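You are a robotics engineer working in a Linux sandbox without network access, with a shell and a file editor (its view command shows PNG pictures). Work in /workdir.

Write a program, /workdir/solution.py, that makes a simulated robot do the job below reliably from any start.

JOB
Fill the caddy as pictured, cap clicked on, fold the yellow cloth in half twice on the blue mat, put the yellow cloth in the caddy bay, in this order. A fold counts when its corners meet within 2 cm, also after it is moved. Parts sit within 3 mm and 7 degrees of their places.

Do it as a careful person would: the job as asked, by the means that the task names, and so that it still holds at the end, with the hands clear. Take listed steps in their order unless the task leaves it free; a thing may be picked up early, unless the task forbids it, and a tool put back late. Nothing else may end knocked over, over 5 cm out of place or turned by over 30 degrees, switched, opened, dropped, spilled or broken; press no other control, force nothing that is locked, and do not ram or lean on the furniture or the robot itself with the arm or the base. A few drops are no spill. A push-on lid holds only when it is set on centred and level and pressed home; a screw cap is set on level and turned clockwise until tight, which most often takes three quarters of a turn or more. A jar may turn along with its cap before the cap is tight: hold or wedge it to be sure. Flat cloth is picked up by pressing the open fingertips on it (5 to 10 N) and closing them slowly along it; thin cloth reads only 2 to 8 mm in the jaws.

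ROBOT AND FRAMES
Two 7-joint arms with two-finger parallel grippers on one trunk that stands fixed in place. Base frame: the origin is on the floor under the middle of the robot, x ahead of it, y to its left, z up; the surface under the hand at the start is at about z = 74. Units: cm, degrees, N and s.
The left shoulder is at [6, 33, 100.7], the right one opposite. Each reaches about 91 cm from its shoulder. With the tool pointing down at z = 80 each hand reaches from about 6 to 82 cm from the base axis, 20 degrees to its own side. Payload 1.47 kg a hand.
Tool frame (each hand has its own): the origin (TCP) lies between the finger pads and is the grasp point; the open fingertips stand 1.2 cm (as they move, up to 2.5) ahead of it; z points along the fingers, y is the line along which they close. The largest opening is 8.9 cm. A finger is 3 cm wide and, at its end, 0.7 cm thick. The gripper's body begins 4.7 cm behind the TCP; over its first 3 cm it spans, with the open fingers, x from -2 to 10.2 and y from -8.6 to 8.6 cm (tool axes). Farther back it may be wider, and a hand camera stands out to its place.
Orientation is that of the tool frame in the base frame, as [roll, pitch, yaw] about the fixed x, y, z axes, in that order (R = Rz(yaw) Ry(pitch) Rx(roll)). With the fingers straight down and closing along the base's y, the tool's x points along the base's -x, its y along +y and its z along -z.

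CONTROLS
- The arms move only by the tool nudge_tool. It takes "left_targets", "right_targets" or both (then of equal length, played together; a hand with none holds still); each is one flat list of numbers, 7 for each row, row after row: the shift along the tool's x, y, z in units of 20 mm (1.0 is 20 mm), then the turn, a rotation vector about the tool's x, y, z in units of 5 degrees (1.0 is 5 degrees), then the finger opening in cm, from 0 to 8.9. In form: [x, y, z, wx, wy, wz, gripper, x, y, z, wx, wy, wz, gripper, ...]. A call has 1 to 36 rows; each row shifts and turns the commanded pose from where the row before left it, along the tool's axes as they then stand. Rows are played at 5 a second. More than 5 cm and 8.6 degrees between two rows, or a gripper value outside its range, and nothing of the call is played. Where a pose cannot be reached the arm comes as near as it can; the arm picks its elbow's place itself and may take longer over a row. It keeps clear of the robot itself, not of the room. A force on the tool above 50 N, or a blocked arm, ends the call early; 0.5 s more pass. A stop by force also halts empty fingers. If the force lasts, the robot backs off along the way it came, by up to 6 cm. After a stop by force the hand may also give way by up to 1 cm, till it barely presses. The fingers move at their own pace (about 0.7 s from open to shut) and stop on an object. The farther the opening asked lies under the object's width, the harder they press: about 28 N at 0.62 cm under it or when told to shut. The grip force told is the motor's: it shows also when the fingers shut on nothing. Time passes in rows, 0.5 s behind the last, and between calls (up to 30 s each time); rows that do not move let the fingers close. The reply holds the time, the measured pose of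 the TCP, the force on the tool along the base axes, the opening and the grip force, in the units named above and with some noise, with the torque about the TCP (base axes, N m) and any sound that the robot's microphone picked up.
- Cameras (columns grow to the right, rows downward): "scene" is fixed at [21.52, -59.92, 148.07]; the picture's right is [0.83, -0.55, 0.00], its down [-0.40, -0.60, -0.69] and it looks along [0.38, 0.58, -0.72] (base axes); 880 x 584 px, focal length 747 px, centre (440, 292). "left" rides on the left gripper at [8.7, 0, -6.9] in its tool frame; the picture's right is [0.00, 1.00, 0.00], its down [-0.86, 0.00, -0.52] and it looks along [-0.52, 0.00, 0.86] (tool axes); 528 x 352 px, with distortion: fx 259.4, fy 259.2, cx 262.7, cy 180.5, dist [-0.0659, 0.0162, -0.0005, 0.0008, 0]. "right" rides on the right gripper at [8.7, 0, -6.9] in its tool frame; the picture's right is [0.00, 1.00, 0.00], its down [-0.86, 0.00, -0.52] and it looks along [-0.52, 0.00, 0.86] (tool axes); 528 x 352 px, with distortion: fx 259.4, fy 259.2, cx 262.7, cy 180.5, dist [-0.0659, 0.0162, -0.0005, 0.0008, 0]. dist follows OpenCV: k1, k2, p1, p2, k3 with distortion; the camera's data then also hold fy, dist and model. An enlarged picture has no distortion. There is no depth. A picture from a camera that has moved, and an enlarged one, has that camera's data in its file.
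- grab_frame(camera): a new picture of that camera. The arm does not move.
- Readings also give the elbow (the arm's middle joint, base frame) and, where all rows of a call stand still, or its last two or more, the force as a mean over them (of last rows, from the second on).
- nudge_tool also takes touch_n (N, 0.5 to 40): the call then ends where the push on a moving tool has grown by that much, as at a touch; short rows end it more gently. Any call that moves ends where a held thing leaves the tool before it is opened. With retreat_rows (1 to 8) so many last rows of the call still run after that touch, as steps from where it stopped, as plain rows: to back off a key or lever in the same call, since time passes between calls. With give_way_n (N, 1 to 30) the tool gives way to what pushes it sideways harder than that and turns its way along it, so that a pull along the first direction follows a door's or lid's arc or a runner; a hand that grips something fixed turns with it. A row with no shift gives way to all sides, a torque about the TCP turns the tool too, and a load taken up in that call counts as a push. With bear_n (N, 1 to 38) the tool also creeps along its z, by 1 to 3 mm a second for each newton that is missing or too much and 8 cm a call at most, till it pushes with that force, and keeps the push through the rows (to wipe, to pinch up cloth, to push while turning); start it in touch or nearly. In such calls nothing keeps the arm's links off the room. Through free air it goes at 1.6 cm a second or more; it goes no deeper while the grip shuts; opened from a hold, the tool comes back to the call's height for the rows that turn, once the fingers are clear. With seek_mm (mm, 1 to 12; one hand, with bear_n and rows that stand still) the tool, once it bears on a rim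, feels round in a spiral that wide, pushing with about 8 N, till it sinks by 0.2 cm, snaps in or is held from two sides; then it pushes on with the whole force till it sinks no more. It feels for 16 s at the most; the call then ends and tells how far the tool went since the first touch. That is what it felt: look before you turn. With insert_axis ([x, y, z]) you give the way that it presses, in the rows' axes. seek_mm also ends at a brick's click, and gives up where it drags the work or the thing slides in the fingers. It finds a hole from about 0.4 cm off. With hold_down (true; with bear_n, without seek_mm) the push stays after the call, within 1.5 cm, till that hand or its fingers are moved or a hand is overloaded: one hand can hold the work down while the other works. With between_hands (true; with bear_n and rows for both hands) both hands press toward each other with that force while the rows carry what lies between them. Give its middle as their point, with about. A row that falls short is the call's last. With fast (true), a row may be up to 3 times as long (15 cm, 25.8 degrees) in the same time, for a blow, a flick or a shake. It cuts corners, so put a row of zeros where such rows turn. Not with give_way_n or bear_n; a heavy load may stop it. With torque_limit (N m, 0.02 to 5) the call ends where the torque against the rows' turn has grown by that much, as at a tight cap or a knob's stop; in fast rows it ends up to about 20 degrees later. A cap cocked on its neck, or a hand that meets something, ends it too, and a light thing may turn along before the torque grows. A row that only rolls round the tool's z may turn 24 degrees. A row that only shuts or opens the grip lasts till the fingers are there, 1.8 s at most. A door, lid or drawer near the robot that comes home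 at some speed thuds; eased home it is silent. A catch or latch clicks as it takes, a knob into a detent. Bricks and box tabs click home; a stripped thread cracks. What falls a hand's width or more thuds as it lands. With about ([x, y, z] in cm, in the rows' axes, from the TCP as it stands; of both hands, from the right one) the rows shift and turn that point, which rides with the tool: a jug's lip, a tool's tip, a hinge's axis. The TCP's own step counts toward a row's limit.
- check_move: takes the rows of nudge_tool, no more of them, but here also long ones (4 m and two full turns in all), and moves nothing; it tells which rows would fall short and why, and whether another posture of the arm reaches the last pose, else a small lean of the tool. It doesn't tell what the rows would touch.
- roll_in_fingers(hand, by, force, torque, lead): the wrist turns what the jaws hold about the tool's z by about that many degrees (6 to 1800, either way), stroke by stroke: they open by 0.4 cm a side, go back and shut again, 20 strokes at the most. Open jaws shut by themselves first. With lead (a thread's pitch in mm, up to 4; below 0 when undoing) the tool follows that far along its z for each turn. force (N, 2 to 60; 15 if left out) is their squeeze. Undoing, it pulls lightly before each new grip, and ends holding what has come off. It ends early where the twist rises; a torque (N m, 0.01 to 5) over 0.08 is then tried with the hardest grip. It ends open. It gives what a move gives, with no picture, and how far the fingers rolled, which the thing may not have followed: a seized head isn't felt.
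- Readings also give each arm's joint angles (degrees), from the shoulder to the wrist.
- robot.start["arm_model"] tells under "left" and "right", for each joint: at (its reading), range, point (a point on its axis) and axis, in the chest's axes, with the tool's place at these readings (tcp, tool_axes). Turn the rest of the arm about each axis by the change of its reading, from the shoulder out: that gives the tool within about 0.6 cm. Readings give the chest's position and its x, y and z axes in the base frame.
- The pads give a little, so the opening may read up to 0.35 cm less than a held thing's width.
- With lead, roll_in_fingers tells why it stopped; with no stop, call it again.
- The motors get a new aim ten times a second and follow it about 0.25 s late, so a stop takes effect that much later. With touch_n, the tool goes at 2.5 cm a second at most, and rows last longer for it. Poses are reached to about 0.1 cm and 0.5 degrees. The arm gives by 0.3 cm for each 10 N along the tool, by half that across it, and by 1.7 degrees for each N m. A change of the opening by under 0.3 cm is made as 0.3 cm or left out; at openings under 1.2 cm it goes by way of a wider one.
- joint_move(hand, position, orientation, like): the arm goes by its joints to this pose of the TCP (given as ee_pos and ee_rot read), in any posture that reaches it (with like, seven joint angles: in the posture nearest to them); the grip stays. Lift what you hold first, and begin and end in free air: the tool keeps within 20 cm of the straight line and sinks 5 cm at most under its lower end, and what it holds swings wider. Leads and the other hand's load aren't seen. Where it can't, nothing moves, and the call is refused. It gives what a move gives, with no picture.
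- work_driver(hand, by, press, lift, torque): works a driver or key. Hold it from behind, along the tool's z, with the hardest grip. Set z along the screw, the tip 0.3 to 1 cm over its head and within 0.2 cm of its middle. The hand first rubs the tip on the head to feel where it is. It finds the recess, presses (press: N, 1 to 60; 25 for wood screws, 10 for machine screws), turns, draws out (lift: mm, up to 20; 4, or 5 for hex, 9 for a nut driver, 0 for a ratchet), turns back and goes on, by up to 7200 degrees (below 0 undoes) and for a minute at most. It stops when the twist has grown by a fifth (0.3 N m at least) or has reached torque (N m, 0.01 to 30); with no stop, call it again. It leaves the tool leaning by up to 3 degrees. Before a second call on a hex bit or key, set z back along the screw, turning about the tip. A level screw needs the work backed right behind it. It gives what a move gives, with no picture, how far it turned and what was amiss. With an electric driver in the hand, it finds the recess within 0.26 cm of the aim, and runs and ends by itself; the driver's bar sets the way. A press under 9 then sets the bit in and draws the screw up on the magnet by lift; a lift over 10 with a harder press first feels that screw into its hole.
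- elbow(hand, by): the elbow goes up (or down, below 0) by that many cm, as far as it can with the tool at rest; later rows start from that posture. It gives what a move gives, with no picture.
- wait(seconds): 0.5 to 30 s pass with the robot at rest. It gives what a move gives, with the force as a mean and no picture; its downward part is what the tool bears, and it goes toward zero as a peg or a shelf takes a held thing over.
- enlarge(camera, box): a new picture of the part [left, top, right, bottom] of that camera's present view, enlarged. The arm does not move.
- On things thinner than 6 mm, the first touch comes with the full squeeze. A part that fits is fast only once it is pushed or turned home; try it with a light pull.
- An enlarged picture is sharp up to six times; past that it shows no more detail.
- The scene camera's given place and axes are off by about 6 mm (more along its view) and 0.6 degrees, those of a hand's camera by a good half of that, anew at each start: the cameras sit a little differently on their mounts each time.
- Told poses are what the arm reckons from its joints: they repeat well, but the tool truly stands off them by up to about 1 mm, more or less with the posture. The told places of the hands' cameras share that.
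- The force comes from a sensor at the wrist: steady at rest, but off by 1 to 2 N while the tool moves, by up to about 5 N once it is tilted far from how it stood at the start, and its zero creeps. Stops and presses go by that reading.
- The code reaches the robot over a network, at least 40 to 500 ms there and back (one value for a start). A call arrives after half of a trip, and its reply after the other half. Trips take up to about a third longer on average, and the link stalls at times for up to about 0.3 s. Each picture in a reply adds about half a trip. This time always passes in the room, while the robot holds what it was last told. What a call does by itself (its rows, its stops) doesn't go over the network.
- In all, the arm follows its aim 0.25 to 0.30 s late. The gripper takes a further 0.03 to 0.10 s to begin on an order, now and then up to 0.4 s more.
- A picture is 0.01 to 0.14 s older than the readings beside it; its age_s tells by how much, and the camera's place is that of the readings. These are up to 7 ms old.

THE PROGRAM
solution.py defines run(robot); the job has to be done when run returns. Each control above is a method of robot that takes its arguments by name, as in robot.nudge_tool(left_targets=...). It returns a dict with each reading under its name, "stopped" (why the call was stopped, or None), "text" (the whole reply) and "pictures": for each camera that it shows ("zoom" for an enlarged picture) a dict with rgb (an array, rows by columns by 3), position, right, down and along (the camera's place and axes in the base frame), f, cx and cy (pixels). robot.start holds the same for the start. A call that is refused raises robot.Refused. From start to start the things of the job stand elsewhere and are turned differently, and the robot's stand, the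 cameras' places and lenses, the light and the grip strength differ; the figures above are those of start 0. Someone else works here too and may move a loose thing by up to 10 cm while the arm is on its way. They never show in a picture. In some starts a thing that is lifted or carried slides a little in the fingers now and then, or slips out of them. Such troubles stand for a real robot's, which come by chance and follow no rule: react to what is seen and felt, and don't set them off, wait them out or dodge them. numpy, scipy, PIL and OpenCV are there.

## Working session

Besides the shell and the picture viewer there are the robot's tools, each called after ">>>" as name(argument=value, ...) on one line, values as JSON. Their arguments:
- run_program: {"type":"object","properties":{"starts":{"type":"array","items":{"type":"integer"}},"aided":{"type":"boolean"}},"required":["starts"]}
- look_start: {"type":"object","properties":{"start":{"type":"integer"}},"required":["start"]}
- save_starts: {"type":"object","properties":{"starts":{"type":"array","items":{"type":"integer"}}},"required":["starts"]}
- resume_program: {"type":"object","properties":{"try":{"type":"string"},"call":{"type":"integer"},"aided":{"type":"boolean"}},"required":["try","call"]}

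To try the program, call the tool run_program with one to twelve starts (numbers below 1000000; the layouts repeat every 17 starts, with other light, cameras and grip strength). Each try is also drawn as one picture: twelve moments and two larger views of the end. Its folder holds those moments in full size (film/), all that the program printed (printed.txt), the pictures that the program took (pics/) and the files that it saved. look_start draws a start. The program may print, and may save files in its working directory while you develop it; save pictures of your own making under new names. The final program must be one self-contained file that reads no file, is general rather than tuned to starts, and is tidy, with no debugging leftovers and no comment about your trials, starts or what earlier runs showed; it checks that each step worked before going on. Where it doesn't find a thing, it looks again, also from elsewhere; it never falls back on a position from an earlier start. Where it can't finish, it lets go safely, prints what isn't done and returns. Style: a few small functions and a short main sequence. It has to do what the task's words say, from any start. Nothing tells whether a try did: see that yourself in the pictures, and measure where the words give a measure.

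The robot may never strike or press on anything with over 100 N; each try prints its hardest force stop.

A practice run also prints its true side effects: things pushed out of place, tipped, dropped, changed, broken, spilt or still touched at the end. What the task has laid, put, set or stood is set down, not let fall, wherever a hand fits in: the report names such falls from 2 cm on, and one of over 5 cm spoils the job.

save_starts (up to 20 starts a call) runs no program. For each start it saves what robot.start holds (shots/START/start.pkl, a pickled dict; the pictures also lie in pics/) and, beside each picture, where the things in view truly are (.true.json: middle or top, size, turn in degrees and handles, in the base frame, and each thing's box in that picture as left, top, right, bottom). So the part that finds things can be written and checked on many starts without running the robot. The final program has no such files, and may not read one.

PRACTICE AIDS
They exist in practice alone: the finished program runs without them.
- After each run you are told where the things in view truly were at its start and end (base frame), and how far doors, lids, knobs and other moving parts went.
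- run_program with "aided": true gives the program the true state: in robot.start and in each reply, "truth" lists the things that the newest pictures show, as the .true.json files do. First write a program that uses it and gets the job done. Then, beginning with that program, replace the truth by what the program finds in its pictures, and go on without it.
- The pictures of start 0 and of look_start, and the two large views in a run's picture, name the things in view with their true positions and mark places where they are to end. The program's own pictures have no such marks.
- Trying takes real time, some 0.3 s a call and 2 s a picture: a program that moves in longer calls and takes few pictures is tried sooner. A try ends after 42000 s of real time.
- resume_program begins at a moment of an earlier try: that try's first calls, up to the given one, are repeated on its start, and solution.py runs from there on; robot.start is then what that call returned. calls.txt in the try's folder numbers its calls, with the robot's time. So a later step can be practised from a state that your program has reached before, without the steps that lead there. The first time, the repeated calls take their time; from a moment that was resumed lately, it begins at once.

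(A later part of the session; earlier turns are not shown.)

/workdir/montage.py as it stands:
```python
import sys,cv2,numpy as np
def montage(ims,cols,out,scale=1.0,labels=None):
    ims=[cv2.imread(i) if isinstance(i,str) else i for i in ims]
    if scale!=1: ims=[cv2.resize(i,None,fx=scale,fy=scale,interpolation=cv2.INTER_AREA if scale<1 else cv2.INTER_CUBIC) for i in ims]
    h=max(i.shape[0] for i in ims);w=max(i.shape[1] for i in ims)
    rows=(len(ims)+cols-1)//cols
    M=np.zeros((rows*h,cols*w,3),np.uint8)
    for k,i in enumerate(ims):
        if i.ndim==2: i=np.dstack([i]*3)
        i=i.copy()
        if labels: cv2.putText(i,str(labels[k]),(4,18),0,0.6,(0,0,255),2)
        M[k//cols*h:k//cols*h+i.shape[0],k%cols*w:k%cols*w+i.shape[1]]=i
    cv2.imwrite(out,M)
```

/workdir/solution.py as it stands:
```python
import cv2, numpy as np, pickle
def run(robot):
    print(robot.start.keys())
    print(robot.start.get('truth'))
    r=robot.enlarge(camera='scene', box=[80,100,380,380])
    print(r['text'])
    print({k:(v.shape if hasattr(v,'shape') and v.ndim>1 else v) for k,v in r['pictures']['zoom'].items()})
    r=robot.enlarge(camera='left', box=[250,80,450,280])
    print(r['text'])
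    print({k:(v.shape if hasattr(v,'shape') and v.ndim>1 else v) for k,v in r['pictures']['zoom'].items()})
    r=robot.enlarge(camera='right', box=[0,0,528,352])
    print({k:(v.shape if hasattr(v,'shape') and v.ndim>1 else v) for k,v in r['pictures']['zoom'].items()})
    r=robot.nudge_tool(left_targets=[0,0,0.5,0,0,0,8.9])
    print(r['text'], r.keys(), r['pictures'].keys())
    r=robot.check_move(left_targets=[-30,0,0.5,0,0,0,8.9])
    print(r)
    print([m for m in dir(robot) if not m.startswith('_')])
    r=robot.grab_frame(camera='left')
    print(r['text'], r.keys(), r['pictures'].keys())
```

View /workdir/runs/002_start1/pics/001_zoom.png

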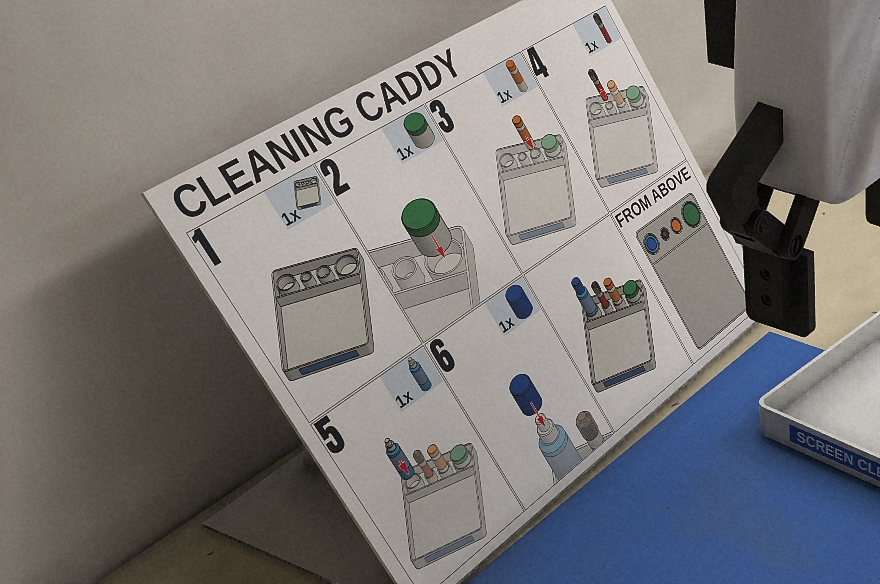

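View /workdir/runs/002_start1/pics/002_zoom.png

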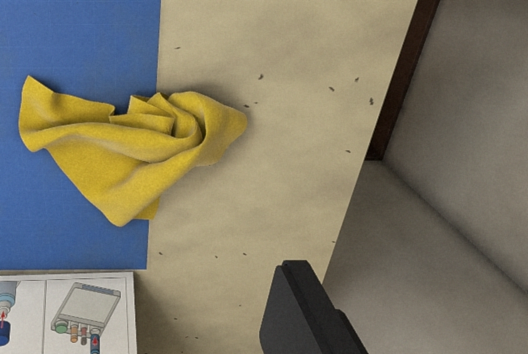

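View /workdir/runs/002_start1/film.png

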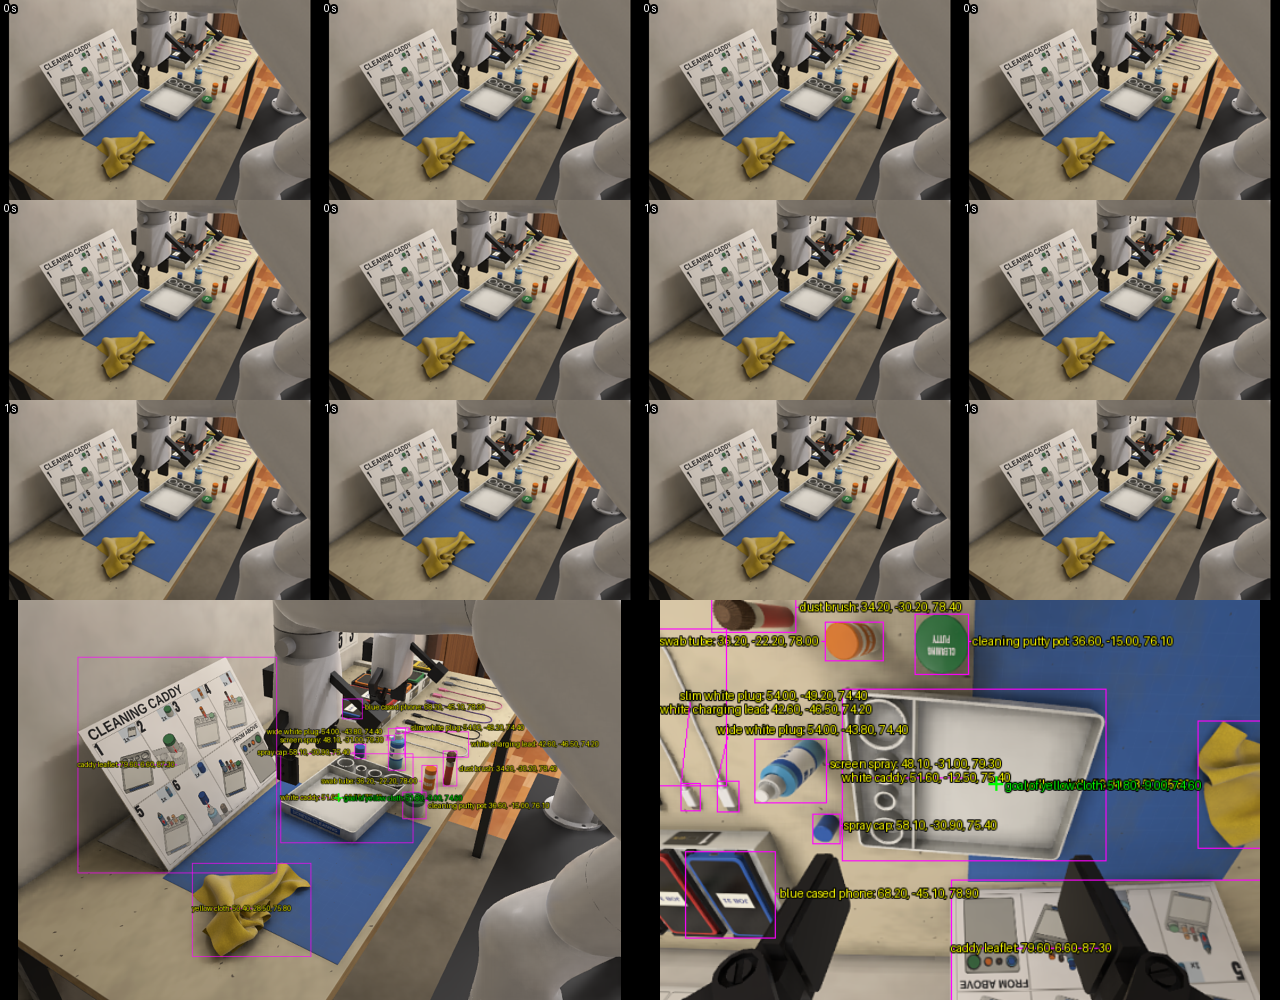

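```bash
mkdir -p /workdir/dev; cd /workdir/dev; cat > lib0.py <<'E'
import cv2, numpy as np, pickle, time
from scipy.spatial.transform import Rotation as Rot
np.set_printoptions(precision=2, suppress=True)
A=lambda *v: np.array(v,float)
def down(yaw, lean=0.0, toward=0.0):
    """tool x points along yaw; fingers lean by `lean` toward the heading `toward`"""
    R=Rot.from_euler('xyz',[180,0,yaw],degrees=True)
    t=np.radians(toward)
    return (Rot.from_rotvec(np.radians(lean)*A(np.sin(t),-np.cos(t),0))*R).as_matrix()
class Bot:
    def __init__(s,robot):
        s.r=robot; s.last=robot.start; s.grip={h:min(8.9,robot.start[h+'_gripper_width']) for h in('left','right')}
        for h in s.grip:
            if robot.start[h+'_finger_force']>5: s.grip[h]=0
    def pos(s,h): return np.array(s.last[h+'_ee_pos'],float)
    def rot(s,h): return Rot.from_euler('xyz',s.last[h+'_ee_rot'],degrees=True).as_matrix()
    def rows(s,h,poses):
        p,R=s.pos(h),s.rot(h); out=[]
        for q,Q,g in poses:
            out.append([*(R.T@(q-p)/2),*(Rot.from_matrix(R.T@Q).as_rotvec(degrees=True)/5),g]); p,R=q,Q
        return out
    def play(s,paths,**kw):
        n=max(len(v) for v in paths.values())
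        paths={h:v+[v[-1]]*(n-len(v)) for h,v in paths.items()}
        for i in range(0,n,36):
            a={h+'_targets':[float(x) for r in s.rows(h,v[i:i+36]) for x in r] for h,v in paths.items()}
            s.last=s.r.nudge_tool(**a,**kw)
            for h,v in paths.items(): s.grip[h]=v[i:i+36][-1][2]
            if s.last['stopped']:
                print('  stopped:',s.last['stopped']); break
        return s.last
    def path(s,ways,step=4.5):
        """ways: {hand:[(p,R,g),...]} equal number of waypoints"""
        cur={h:(s.pos(h),s.rot(h),s.grip[h]) for h in ways}; out={h:[] for h in ways}
        for k in range(len(next(iter(ways.values())))):
            tg={}
            n=1
            for h in ways:
                w=list(ways[h][k])+[None]*3
                p,R,g=[cur[h][i] if w[i] is None else w[i] for i in range(3)]
                p=np.array(p,float)
                rv=Rot.from_matrix(cur[h][1].T@R).as_rotvec()
                tg[h]=(p,R,g,rv)
                n=max(n,int(np.ceil(np.linalg.norm(p-cur[h][0])/step)),int(np.ceil(np.degrees(np.linalg.norm(rv))/8)))
            for h in ways:
                p,R,g,rv=tg[h]; p0,R0,g0=cur[h]
                for i in range(1,n+1):
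                    t=i/n; out[h].append((p0+(p-p0)*t,R0@Rot.from_rotvec(rv*t).as_matrix(),g))
                cur[h]=(p,R,g)
        return out
    def go(s,h,*ways,step=4.5,**kw): return s.play(s.path({h:ways},step),**kw)
    def both(s,L,R,step=4.5,**kw): return s.play(s.path({'left':L,'right':R},step),**kw)
    def jaws(s,h,g,n=1,**kw):
        g0=s.last[h+'_gripper_width']
        return s.play({h:[(s.pos(h),s.rot(h),float(np.clip(g0+(g-g0)*(i+1)/n,0,8.9))) for i in range(n)]},**kw)
    def show(s,h,msg=''):
        l=s.last; print(msg,'t',l['time'],h,l[h+'_ee_pos'],l[h+'_ee_rot'],'F',l[h+'_wrist_force'],'w',l[h+'_gripper_width'],l[h+'_finger_force'],'J',l[h+'_joint angles'])
    def pic(s,c):
        r=s.r.grab_frame(camera=c); s.tr=r.get('truth'); return r['pictures'][c]
    def truth(s,name):
        for t in (s.last.get('truth') or []):
            if t['name']==name: return t
    def cloth(s,msg=''):
        t=s.truth('yellow cloth')
        if t:
            c=np.array(t['own_corners']); print(msg,'cloth',t['own_corners'],'open',t['lies_open'],'top',t['top_z'],'sides',np.linalg.norm(c-np.roll(c,-1,0),axis=1)); return c
        print(msg,'no cloth truth')
E
cat > e1.py <<'E'
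def run(robot):
    b=Bot(robot); t0=time.time()
    c=b.cloth()
    p=c[2]; d=np.array(b.truth('yellow cloth')['centre'])-p; d[2]=0; d/=np.linalg.norm(d)
    q=p+d*2.0
    b.go('left',([q[0],q[1],85],down(180+45),4.0)); b.show('left'); b.pic('left')
    b.go('left',([q[0],q[1],77],None,4.0)); b.show('left')
    b.go('left',([q[0],q[1],74],None,4.0),step=0.5,touch_n=4); b.show('left'); print(b.last['text']); b.pic('left')
    b.jaws('left',0,8,bear_n=7); b.show('left'); print(b.last['text']);b.pic('left')
    print('real',time.time()-t0)
    b.go('left',([q[0],q[1],80],None,0),step=1); b.show('left'); b.cloth(); b.pic('left')
    b.go('left',([q[0],q[1]+5,122],None,0),step=3); b.show('left'); b.cloth(); b.pic('scene')
    print('real',time.time()-t0)
    b.last=robot.wait(seconds=3); b.cloth()
    print('real',time.time()-t0)
E
cat lib0.py e1.py > ../solution.py
```

```text
(no output)
```

>>> run_program(starts=[1], aided=true)

```text
start 1: the program ran to its end; ended at 26 s after 12 calls; force stops 0; side effects: cc cloth is still touched; picture: runs/003_start1/film.png
truly, at the start (base frame, cm): white caddy middle [51.6, -12.5, 75.4], turned 175.0 degrees; screen spray middle [48.1, -31.0, 79.3], turned -137.0 degrees; dust brush middle [34.2, -30.2, 78.4], turned -90.0 degrees; swab tube middle [36.2, -22.2, 78.0], turned -93.0 degrees; cleaning putty pot middle [36.6, -15.0, 76.1], turned -91.0 degrees; spray cap middle [58.1, -30.9, 75.4], turned 18.0 degrees; yellow cloth middle [50.4, 28.5, 75.8], its own corners [[53.9, 35.2, 74.5], [46.8, 30.5, 74.1], [43.9, 16.6, 74.2], [61.3, 29.4, 74.2]], 27% lying open; blue mat top [50.2, 8.5, 74.1], turned -90.0 degrees; caddy bay top [51.8, -9.0, 74.6], turned 175.0 degrees; wide white plug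 middle [54.0, -43.8, 74.4], turned -90.0 degrees; white charging lead middle [42.6, -46.5, 74.2]; caddy leaflet middle [79.6, 6.6, 87.3], turned -88.0 degrees; blue cased phone middle [68.2, -45.1, 78.9], turned -90.0 degrees; slim white plug middle [54.0, -49.2, 74.4], turned -90.0 degrees
truly, at the end (base frame, cm): white caddy middle [51.6, -12.5, 75.4], turned 175.0 degrees; screen spray middle [48.1, -31.0, 79.3], turned -137.0 degrees; dust brush middle [34.2, -30.2, 78.4], turned -90.0 degrees; swab tube middle [36.2, -22.2, 78.0], turned -93.0 degrees; cleaning putty pot middle [36.6, -15.0, 76.1], turned -91.0 degrees; spray cap middle [58.1, -30.9, 75.4], turned 18.0 degrees; yellow cloth middle [47.6, 25.5, 102.6], its own corners [[43.0, 29.7, 84.0], [48.6, 21.1, 96.6], [43.3, 21.5, 120.3], [53.3, 27.1, 95.0]], 11% lying open; blue mat top [50.2, 8.5, 74.1], turned -90.0 degrees; caddy bay top [51.8, -9.0, 74.6], turned 175.0 degrees; wide white plug middle [54.0, -43.8, 74.4], turned -90.0 degrees; white charging lead middle [42.6, -46.5, 74.2]; caddy leaflet middle [79.6, 6.6, 87.3], turned -88.0 degrees; blue cased phone middle [68.2, -45.1, 78.9], turned -90.0 degrees; slim white plug middle [54.0, -49.2, 74.4], turned -90.0 degrees
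.0
left_finger_force: 0.7
left_joint angles: [30.6, 12.4, -9.5, 140.3, 4.6, 27.5, -117.8]
left_elbow: [16.19, 28.01, 128.19]
right_ee_pos: [44.3, -13.6, 99.32]
right_ee_rot: [179.9, 0.1, 180.0]
right_wrist_force: [-0.3, -0.4, 0.2]
right_wrist_torque: [0.06, -0.05, 0.0]
right_gripper_width: 8.87
right_finger_force: 0.1
right_joint angles: [52.6, -9.6, -24.2, 122.0, -4.2, 66.6, -149.6]
right_elbow: [7.61, -34.41, 130.4]
left joints allow a turn about the tool's z of: [60.0, -330.0]
chest position: [0.0, -0.01, 100.7]
chest axes: [[1.0, 0.0, 0.0], [0.0, 1.0, 0.0], [0.0, 0.0, 1.0]]
stopped in row 3 (left hand): the force on the tool changed by as much as was asked; the commanded pose now lies on the row's line, as far along as the tool got
 t 16.7 left [45.0, 18.25, 76.73] [-179.8, 0.0, -135.1] F [0.8, -1.1, 6.1] w 0.23 11.9 J [30.3, 12.5, -9.2, 140.2, 4.4, 27.3, -117.7]
time: 16.7
left_ee_pos: [45.0, 18.25, 76.73]
left_ee_rot: [-179.8, 0.0, -135.1]
left_wrist_force: [0.8, -1.1, 6.1]
left_mean force: [0.52, -0.89, 7.02]
left_wrist_torque: [0.01, -0.01, 0.01]
left_gripper_width: 0.23
left_finger_force: 11.9
left_joint angles: [30.3, 12.5, -9.2, 140.2, 4.4, 27.3, -117.7]
left_elbow: [16.28, 28.0, 128.19]
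right_ee_pos: [44.3, -13.61, 99.33]
right_ee_rot: [179.9, 0.1, 180.0]
right_wrist_force: [-0.5, -0.6, 0.3]
right_mean force: [-0.42, -0.51, 0.23]
right_wrist_torque: [0.09, -0.08, 0.0]
right_gripper_width: 8.87
right_finger_force: 0.0
right_joint angles: [52.6, -9.6, -24.2, 122.0, -4.2, 66.6, -149.6]
right_elbow: [7.61, -34.41, 130.4]
left joints allow a turn about the tool's z of: [60.0, -330.0]
chest position: [-0.01, -0.02, 100.7]
chest axes: [[1.0, 0.0, 0.0001], [0.0, 1.0, 0.0001], [-0.0001, -0.0001, 1.0]]
real 96.33923649787903
 t 18.1 left [44.72, 18.46, 79.71] [-179.8, 0.0, -135.1] F [0.3, -0.1, -0.2] w 0.23 11.9 J [30.4, 7.2, -9.6, 140.6, 2.4, 32.2, -116.3]
 cloth [[53.9, 35.0, 74.3], [46.8, 30.5, 74.1], [43.1, 16.7, 78.0], [61.3, 29.5, 74.2]] open 0.26 top 80.0 sides [ 8.41 14.81 22.57  9.22]
 t 21.8 left [45.0, 23.21, 121.93] [-179.7, -0.1, -135.1] F [0.6, -0.2, -0.1] w 0.23 12.5 J [26.7, -7.7, -11.1, 82.9, -1.3, 104.5, -119.7]
 cloth [[42.0, 29.5, 84.1], [49.7, 22.2, 96.5], [43.3, 21.5, 120.3], [54.5, 28.0, 95.4]] open 0.12 top 120.8 sides [16.32 24.66 28.07 16.92]
real 131.45994663238525
 cloth [[43.0, 29.8, 84.0], [48.6, 21.1, 96.6], [43.3, 21.5, 120.3], [53.3, 27.1, 95.0]] open 0.11 top 120.8 sides [16.3  24.29 27.77 15.31]
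real 150.10798168182373
```

```bash
cd /workdir; d=$(ls -d runs/* | tail -1); cat $d/printed.txt; ls $d/pics
```

```text
 cloth [[53.9, 35.2, 74.5], [46.8, 30.5, 74.1], [43.9, 16.6, 74.2], [61.3, 29.4, 74.2]] open 0.27 top 80.0 sides [ 8.52 14.2  21.6   9.41]
 t 1.8 left [44.88, 18.36, 85.03] [179.8, 0.2, -135.1] F [-0.2, -0.2, 0.0] w 4.0 0.0 J [32.0, 0.2, -11.2, 137.8, -0.4, 42.1, -114.1]
 t 2.9 left [44.92, 18.31, 77.0] [179.9, -0.1, -135.0] F [0.1, 0.2, 0.3] w 4.0 0.1 J [30.8, 12.0, -9.7, 140.2, 4.4, 28.2, -117.6]
  stopped: stopped in row 3 (left hand): the force on the tool changed by as much as was asked; the commanded pose now lies on the row's line, as far along as the tool got
 t 4.0 left [44.92, 18.36, 76.73] [180.0, -0.1, -135.0] F [0.2, -0.1, 0.9] w 4.0 0.7 J [30.6, 12.4, -9.5, 140.3, 4.6, 27.5, -117.8]
time: 4.0
left_ee_pos: [44.92, 18.36, 76.73]
left_ee_rot: [180.0, -0.1, -135.0]
left_wrist_force: [0.2, -0.1, 0.9]
left_wrist_torque: [-0.03, 0.0, 0.0]
left_gripper_width: 4.0
left_finger_force: 0.7
left_joint angles: [30.6, 12.4, -9.5, 140.3, 4.6, 27.5, -117.8]
left_elbow: [16.19, 28.01, 128.19]
right_ee_pos: [44.3, -13.6, 99.32]
right_ee_rot: [179.9, 0.1, 180.0]
right_wrist_force: [-0.3, -0.4, 0.2]
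right_wrist_torque: [0.06, -0.05, 0.0]
right_gripper_width: 8.87
right_finger_force: 0.1
right_joint angles: [52.6, -9.6, -24.2, 122.0, -4.2, 66.6, -149.6]
right_elbow: [7.61, -34.41, 130.4]
left joints allow a turn about the tool's z of: [60.0, -330.0]
chest position: [0.0, -0.01, 100.7]
chest axes: [[1.0, 0.0, 0.0], [0.0, 1.0, 0.0], [0.0, 0.0, 1.0]]
stopped in row 3 (left hand): the force on the tool changed by as much as was asked; the commanded pose now lies on the row's line, as far along as the tool got
 t 16.7 left [45.0, 18.25, 76.73] [-179.8, 0.0, -135.1] F [0.8, -1.1, 6.1] w 0.23 11.9 J [30.3, 12.5, -9.2, 140.2, 4.4, 27.3, -117.7]
time: 16.7
left_ee_pos: [45.0, 18.25, 76.73]
left_ee_rot: [-179.8, 0.0, -135.1]
left_wrist_force: [0.8, -1.1, 6.1]
left_mean force: [0.52, -0.89, 7.02]
left_wrist_torque: [0.01, -0.01, 0.01]
left_gripper_width: 0.23
left_finger_force: 11.9
left_joint angles: [30.3, 12.5, -9.2, 140.2, 4.4, 27.3, -117.7]
left_elbow: [16.28, 28.0, 128.19]
right_ee_pos: [44.3, -13.61, 99.33]
right_ee_rot: [179.9, 0.1, 180.0]
right_wrist_force: [-0.5, -0.6, 0.3]
right_mean force: [-0.42, -0.51, 0.23]
right_wrist_torque: [0.09, -0.08, 0.0]
right_gripper_width: 8.87
right_finger_force: 0.0
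right_joint angles: [52.6, -9.6, -24.2, 122.0, -4.2, 66.6, -149.6]
right_elbow: [7.61, -34.41, 130.4]
left joints allow a turn about the tool's z of: [60.0, -330.0]
chest position: [-0.01, -0.02, 100.7]
chest axes: [[1.0, 0.0, 0.0001], [0.0, 1.0, 0.0001], [-0.0001, -0.0001, 1.0]]
real 96.33923649787903
 t 18.1 left [44.72, 18.46, 79.71] [-179.8, 0.0, -135.1] F [0.3, -0.1, -0.2] w 0.23 11.9 J [30.4, 7.2, -9.6, 140.6, 2.4, 32.2, -116.3]
 cloth [[53.9, 35.0, 74.3], [46.8, 30.5, 74.1], [43.1, 16.7, 78.0], [61.3, 29.5, 74.2]] open 0.26 top 80.0 sides [ 8.41 14.81 22.57  9.22]
 t 21.8 left [45.0, 23.21, 121.93] [-179.7, -0.1, -135.1] F [0.6, -0.2, -0.1] w 0.23 12.5 J [26.7, -7.7, -11.1, 82.9, -1.3, 104.5, -119.7]
 cloth [[42.0, 29.5, 84.1], [49.7, 22.2, 96.5], [43.3, 21.5, 120.3], [54.5, 28.0, 95.4]] open 0.12 top 120.8 sides [16.32 24.66 28.07 16.92]
real 131.45994663238525
 cloth [[43.0, 29.8, 84.0], [48.6, 21.1, 96.6], [43.3, 21.5, 120.3], [53.3, 27.1, 95.0]] open 0.11 top 120.8 sides [16.3  24.29 27.77 15.31]
real 150.10798168182373
000_left.json
000_left.png
000_right.json
000_right.png
000_scene.json
000_scene.png
002_left.json
002_left.png
005_left.json
005_left.png
008_left.json
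008_left.png
010_left.json
010_left.png
013_scene.json
013_scene.png
```

```bash
cd /workdir; python3 -c "
from montage import *
d='runs/003_start1/pics/'
montage([d+x+'.png' for x in ['002_left','005_left','008_left','010_left']],2,'tmp/a.png',1.3)
"; cat runs/003_start1/calls.txt
```

```text
1 1.8 s nudge_tool
2 1.9 s grab_frame
3 2.9 s nudge_tool
4 4.0 s nudge_tool
5 4.1 s grab_frame
6 16.7 s nudge_tool
7 16.7 s grab_frame
8 18.1 s nudge_tool
9 18.2 s grab_frame
10 21.8 s nudge_tool
11 21.9 s grab_frame
12 25.5 s wait
```

View /workdir/tmp/a.png

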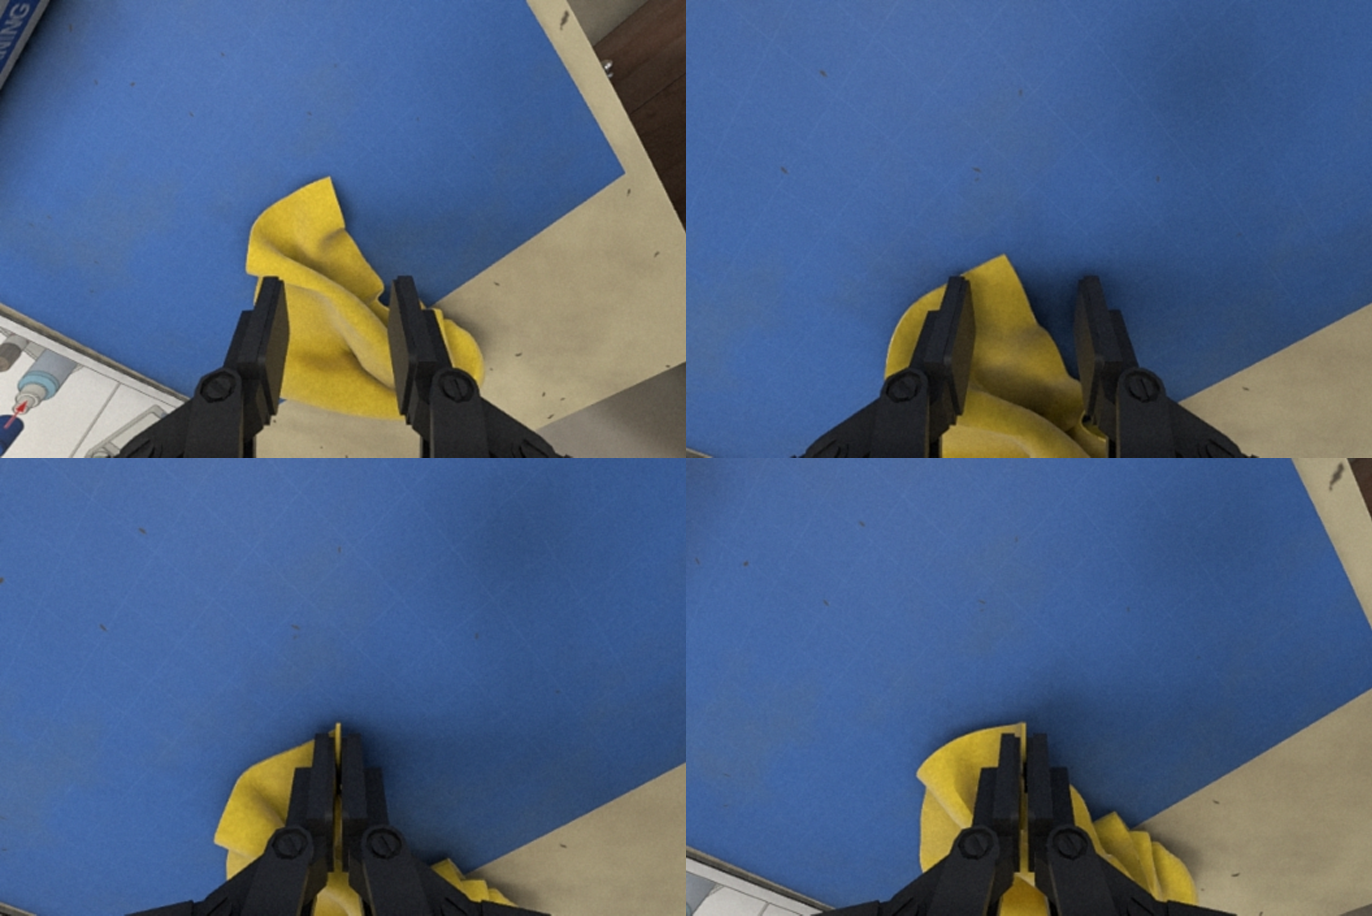

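View /workdir/runs/003_start1/pics/013_scene.png

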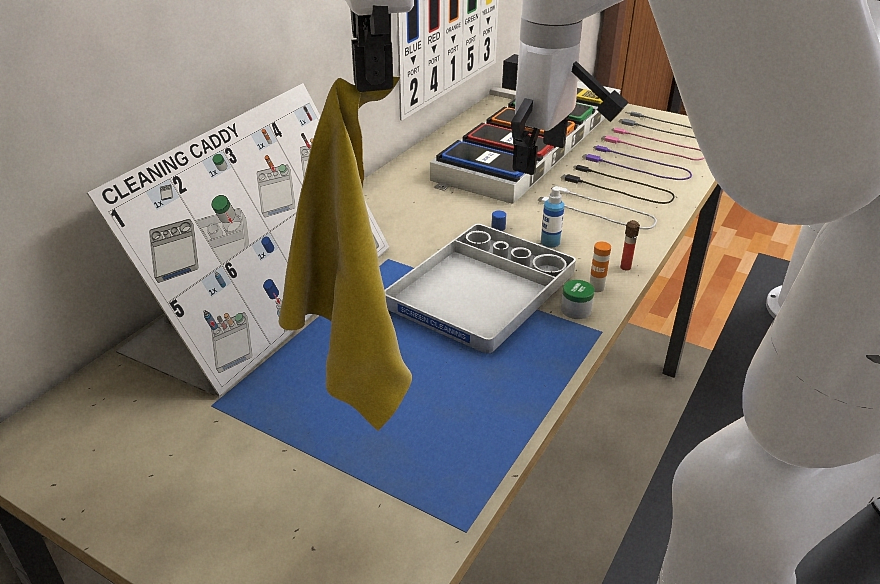

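>>> save_starts(starts=[17,18,19,20,21,22,23,24,25,26,27,28,29,30,31,32,33])

```text
shots/17: start.pkl, pics/000_scene.true.json, pics/000_right.true.json, pics/000_left.true.json
shots/18: start.pkl, pics/000_scene.true.json, pics/000_right.true.json, pics/000_left.true.json
shots/19: start.pkl, pics/000_scene.true.json, pics/000_right.true.json, pics/000_left.true.json
shots/20: start.pkl, pics/000_scene.true.json, pics/000_right.true.json, pics/000_left.true.json
shots/21: start.pkl, pics/000_scene.true.json, pics/000_right.true.json, pics/000_left.true.json
shots/22: start.pkl, pics/000_scene.true.json, pics/000_right.true.json, pics/000_left.true.json
shots/23: start.pkl, pics/000_scene.true.json, pics/000_right.true.json, pics/000_left.true.json
shots/24: start.pkl, pics/000_scene.true.json, pics/000_right.true.json, pics/000_left.true.json
shots/25: start.pkl, pics/000_scene.true.json, pics/000_right.true.json, pics/000_left.true.json
shots/26: start.pkl, pics/000_scene.true.json, pics/000_right.true.json, pics/000_left.true.json
shots/27: start.pkl, pics/000_scene.true.json, pics/000_right.true.json, pics/000_left.true.json
shots/28: start.pkl, pics/000_scene.true.json, pics/000_right.true.json, pics/000_left.true.json
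shots/29: start.pkl, pics/000_scene.true.json, pics/000_right.true.json, pics/000_left.true.json
shots/30: start.pkl, pics/000_scene.true.json, pics/000_right.true.json, pics/000_left.true.json
shots/31: start.pkl, pics/000_scene.true.json, pics/000_right.true.json, pics/000_left.true.json
shots/32: start.pkl, pics/000_scene.true.json, pics/000_right.true.json, pics/000_left.true.json
shots/33: start.pkl, pics/000_scene.true.json, pics/000_right.true.json, pics/000_left.true.json
```

```bash
cd /workdir; which gcc g++ cc clang; python3 -c "import numba" ; python3 -c "import cv2,scipy,numpy;print(cv2.__version__,scipy.__version__,numpy.__version__)"; cat > dev/vis.py <<'E'
import cv2, numpy as np, pickle, json
def loadpic(path):
    p=json.load(open(path+'.json')); p={k:(np.array(v) if isinstance(v,list) else v) for k,v in p.items()}
    p['rgb']=cv2.imread(path+'.png')[...,::-1].copy(); return p
def project(pic,P):
    P=np.asarray(P,float); d=P-pic['position']
    z=d@pic['along']; x=d@pic['right']/z; y=d@pic['down']/z
    if 'dist' in pic:
        k1,k2,p1,p2,k3=pic['dist']; r2=x*x+y*y; g=1+k1*r2+k2*r2*r2+k3*r2**3
        x,y=x*g+2*p1*x*y+p2*(r2+2*x*x), y*g+p1*(r2+2*y*y)+2*p2*x*y
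    return np.stack([pic['cx']+pic['f']*x,pic['cy']+pic.get('fy',pic['f'])*y],-1)
def topview(pic,c,half,z,res):
    "far (+x) is up, +y is left"
    n=int(2*half*res); a=half-(np.arange(n)+0.5)/res
    X,Y=np.meshgrid(c[0]+a,c[1]+a,indexing='ij')
    uv=project(pic,np.stack([X,Y,np.full_like(X,z)],-1)).astype(np.float32)
    return cv2.remap(pic['rgb'],uv[...,0],uv[...,1],cv2.INTER_LINEAR)
def truth(i):
    T={}
    for c in ['scene','left','right']:
        for t in json.load(open(f'/workdir/shots/{i}/pics/000_{c}.true.json'))['things']: T[t['name']]=t
    return T
E
python3 - <<'E'
import sys; sys.path+=['/workdir','/workdir/dev']
from vis import *; from montage import montage
ims=[];L=[]
for i in range(20):
    s=pickle.load(open(f'/workdir/shots/{i}/start.pkl','rb')); t=truth(i)['yellow cloth']; c=t['centre']
    im=topview(s['pictures']['left'],c,18,74.5,10)[...,::-1].copy()
    for k,q in enumerate(t['own_corners']):
        u=(int((18-(q[1]-c[1]))*10),int((18-(q[0]-c[0]))*10)); cv2.circle(im,u,3,(0,0,255),-1); cv2.putText(im,str(k),u,0,0.6,(0,0,0),2)
    ims.append(im);L.append(i)
montage(ims,5,'/workdir/tmp/a.png',1,L)
for i in range(17):
    a,b=truth(i),truth(i+17)
    print(i,[a[n]['centre']==b[n]['centre'] for n in ['white caddy','screen spray','yellow cloth','spray cap']],a['yellow cloth']['own_corners'][2],b['yellow cloth']['own_corners'][2])
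E
```

```text
4.12.0 1.16.1 2.3.5
0 [True, True, False, True] [53.0, 28.9, 74.2] [53.0, 28.9, 74.2]
1 [True, False, True, False] [43.9, 16.6, 74.2] [43.9, 16.6, 74.2]
2 [True, True, True, True] [58.2, 20.0, 74.2] [58.2, 20.0, 74.2]
3 [True, True, True, True] [37.4, 30.2, 74.2] [37.4, 30.2, 74.2]
4 [True, True, True, True] [56.0, 26.6, 74.2] [56.0, 26.6, 74.2]
5 [True, True, True, True] [55.4, 42.1, 74.6] [55.4, 42.1, 74.6]
6 [True, True, True, True] [57.8, 18.9, 74.7] [57.8, 18.9, 74.7]
7 [True, True, True, True] [58.1, 26.1, 74.2] [58.1, 26.1, 74.2]
8 [True, True, True, True] [64.3, 13.8, 74.2] [64.3, 13.8, 74.2]
9 [True, True, True, True] [40.1, 30.7, 75.1] [40.1, 30.7, 75.1]
10 [True, True, True, True] [44.6, 37.2, 74.2] [44.6, 37.2, 74.2]
11 [True, True, True, True] [68.9, 14.8, 74.2] [68.9, 14.8, 74.2]
12 [True, True, True, True] [62.6, 21.4, 74.2] [62.6, 21.4, 74.2]
13 [True, True, True, True] [48.6, 26.2, 74.5] [48.6, 26.2, 74.5]
14 [True, True, True, True] [60.1, 30.7, 76.1] [60.1, 30.7, 76.1]
15 [True, True, True, True] [51.3, 30.1, 74.2] [51.3, 30.1, 74.2]
16 [True, True, True, True] [56.8, 38.8, 74.3] [56.8, 38.8, 74.3]which: no gcc in (/usr/local/sbin:/usr/local/bin:/usr/sbin:/usr/bin:/sbin:/bin)
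which: no g++ in (/usr/local/sbin:/usr/local/bin:/usr/sbin:/usr/bin:/sbin:/bin)
which: no cc in (/usr/local/sbin:/usr/local/bin:/usr/sbin:/usr/bin:/sbin:/bin)
which: no clang in (/usr/local/sbin:/usr/local/bin:/usr/sbin:/usr/bin:/sbin:/bin)
Traceback (most recent call last):
  File "<string>", line 1, in <module>
    import numba
ModuleNotFoundError: No module named 'numba'
```

View /workdir/tmp/a.png

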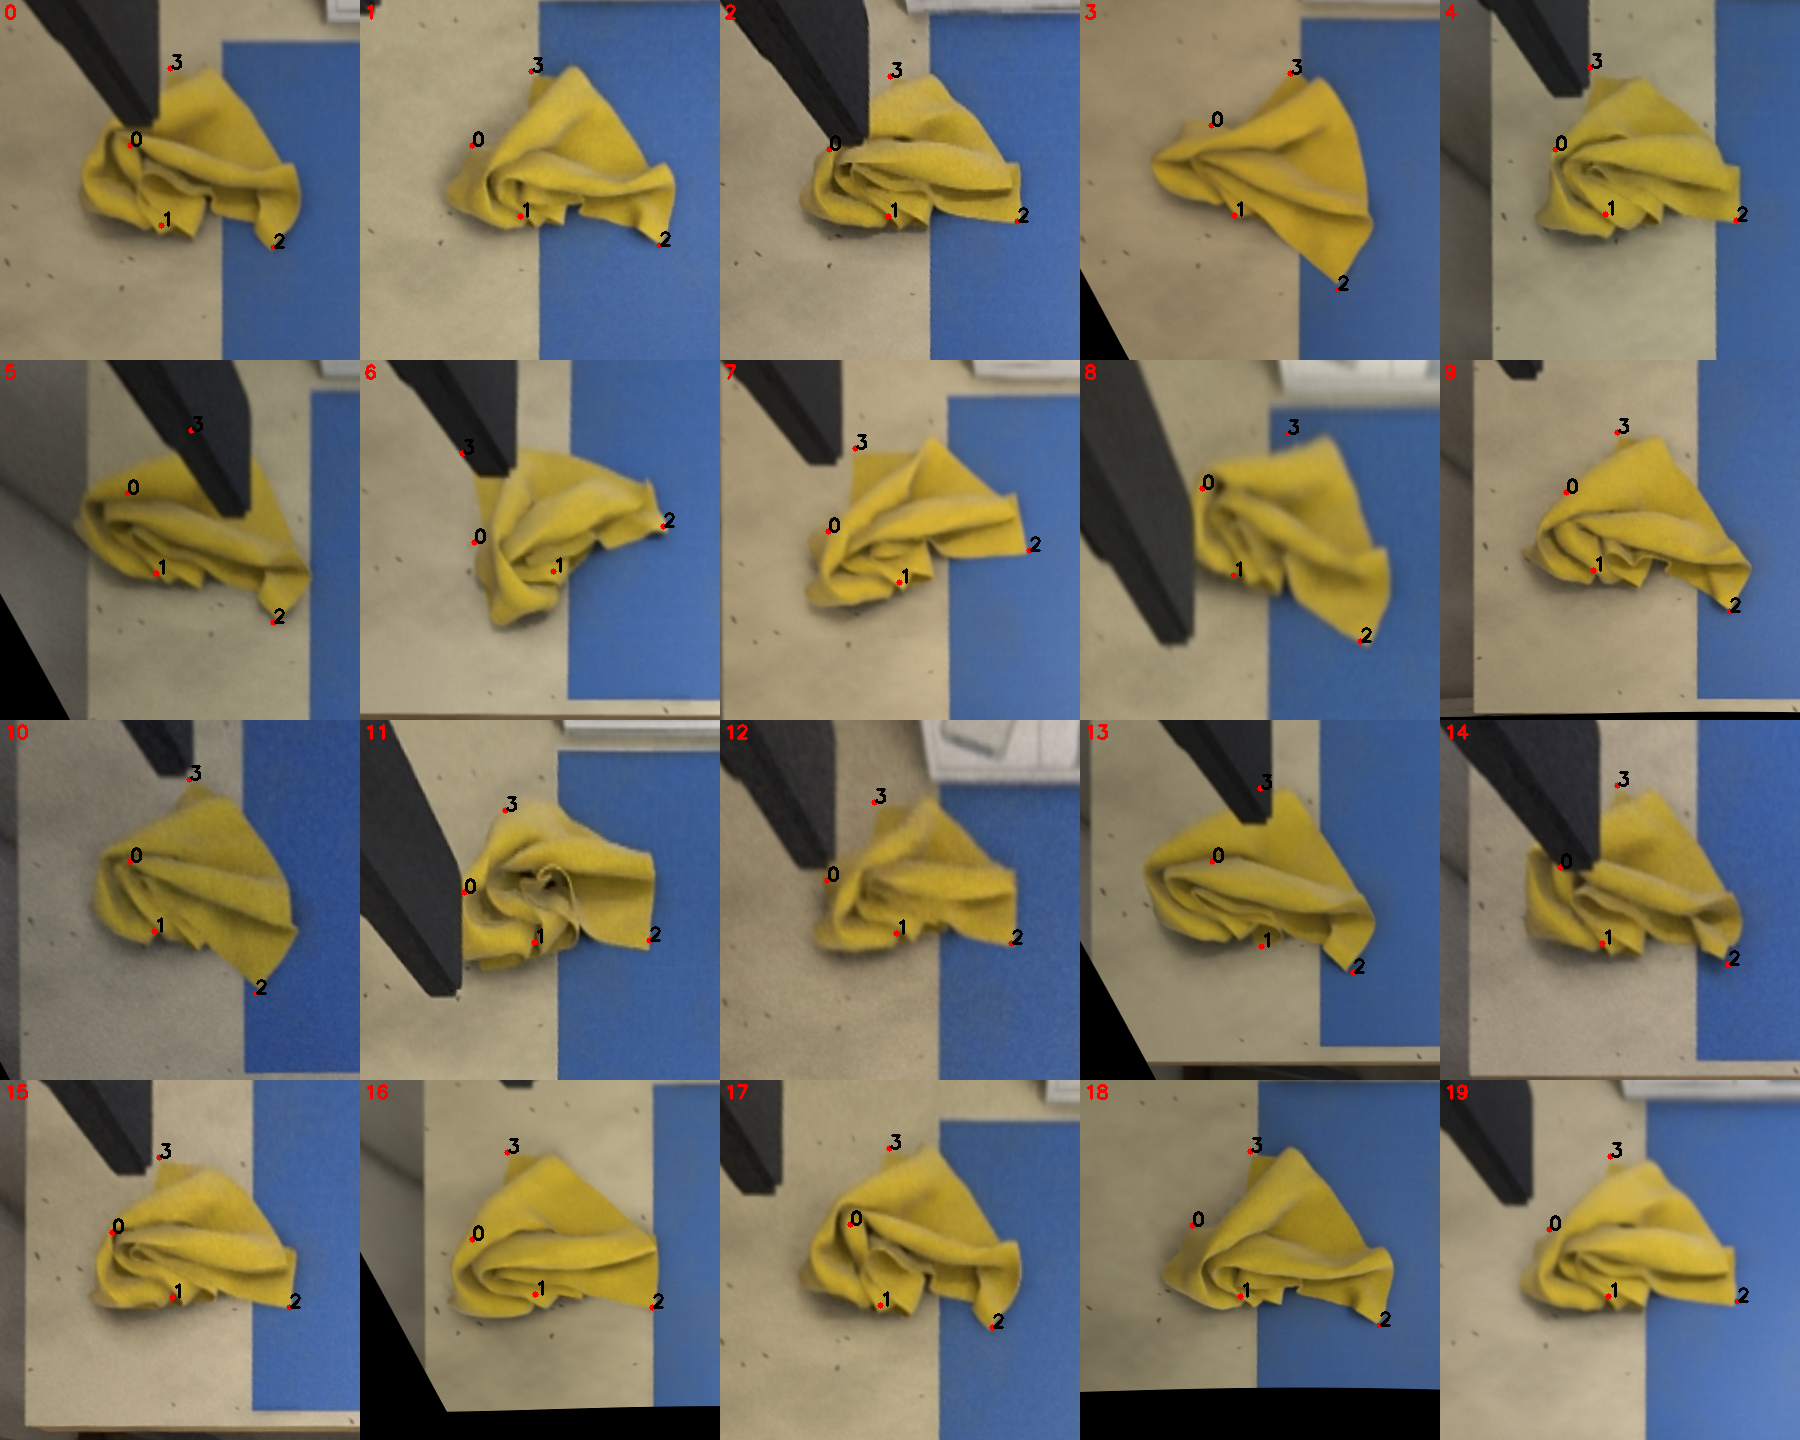

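```bash
cd /workdir/dev; cat >> lib0.py <<'E'
def tip(w): return 2.5-5.5*(1-np.sqrt(1-((w/2-0.9)/5.5)**2))
def P(xy,z): return A(xy[0],xy[1],z)
def unit(v): return v/np.linalg.norm(v)
def ang(v): return np.degrees(np.arctan2(v[1],v[0]))
def head(a): return A(np.cos(np.radians(a)),np.sin(np.radians(a)))
def touch(b,h,w0,press=0.15):
    p=b.pos(h); r=b.go(h,(P(p,74+tip(w0)-0.5),None,w0),step=0.4,touch_n=3)
    print('   touch',h,'tip z',round(b.pos(h)[2]-tip(w0),2),'F',r[h+'_wrist_force'])
def shut(b,hands,w0,press=0.15,n=5):
    paths={}
    for h in hands:
        p,R=b.pos(h),b.rot(h)
        paths[h]=[(p-A(0,0,press),R,w0)]+[(p+A(0,0,tip(w)-tip(w0)-press-0.01*i),R,w) for i,w in enumerate(np.linspace(w0,0,n+1)[1:])]
        paths[h]+=paths[h][-1:]
    b.play(paths)
    for h in hands: b.show(h,'   shut')
T0=time.time()
def stamp(b,m=''): print('##',m,'sim',b.last['time'],'real',round(time.time()-T0,1),time.strftime('%H:%M:%S'))
E
cat > e2.py <<'E'
def run(robot):
    b=Bot(robot); stamp(b)
    c=b.cloth(); m=np.array(b.truth('blue mat')['top']); 
    p=c[2]; d=np.array(b.truth('yellow cloth')['centre'])-p; d=unit(d[:2])
    q=p[:2]+d*2.2; yaw=225
    yr=m[1]-9
    b.both([(P(q,86),down(yaw),4.0),(P(q,78),None,4.0)],[(A(m[0]-20,m[1]-35,104),None,4.0),(None,None,4.0)]); touch(b,'left',4); shut(b,['left'],4); stamp(b,'pinched')
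    goal=A(m[0]-8,yr+4)
    b.go('left',(P(q,79),),(P(goal,79),),(P(goal,77),),step=3); b.go('left',(None,None,3.0),(P(goal,80),),(A(m[0]-12,m[1]+10,104),down(180),8.9)); b.pic('left'); c=b.cloth(); stamp(b,'dragged')
    e=unit((c[3]-c[2])[:2]); cen=np.array(b.truth('yellow cloth')['centre'])
    qr=c[2][:2]+2.2*unit((cen-c[2])[:2]); ql=c[3][:2]+2.2*unit((cen-c[3])[:2])
    b.both([(P(ql,86),down(270),4.0),(P(ql,79),)],[(P(qr,86),down(270),4.0),(P(qr,78),)])
    b.pic('left'); b.pic('right')
    touch(b,'left',4); touch(b,'right',4); shut(b,['left','right'],4); stamp(b,'pinched both')
    b.pic('left'); b.pic('right')
    x0=m[0]-17; yl=yr+30
    b.both([(P(ql,84),),(A(x0,yl-3,111),)],[(P(qr,84),),(A(x0,yr+3,111),)],step=3); b.cloth(); b.pic('scene')
    b.both([(A(x0,yl-0,111),)],[(A(x0,yr+0,111),)],step=0.3,touch_n=2); b.show('left'); b.show('right'); b.cloth(); b.pic('scene'); stamp(b,'stretched')
E
cat lib0.py e2.py > ../solution.py
```

```text
(no output)
```

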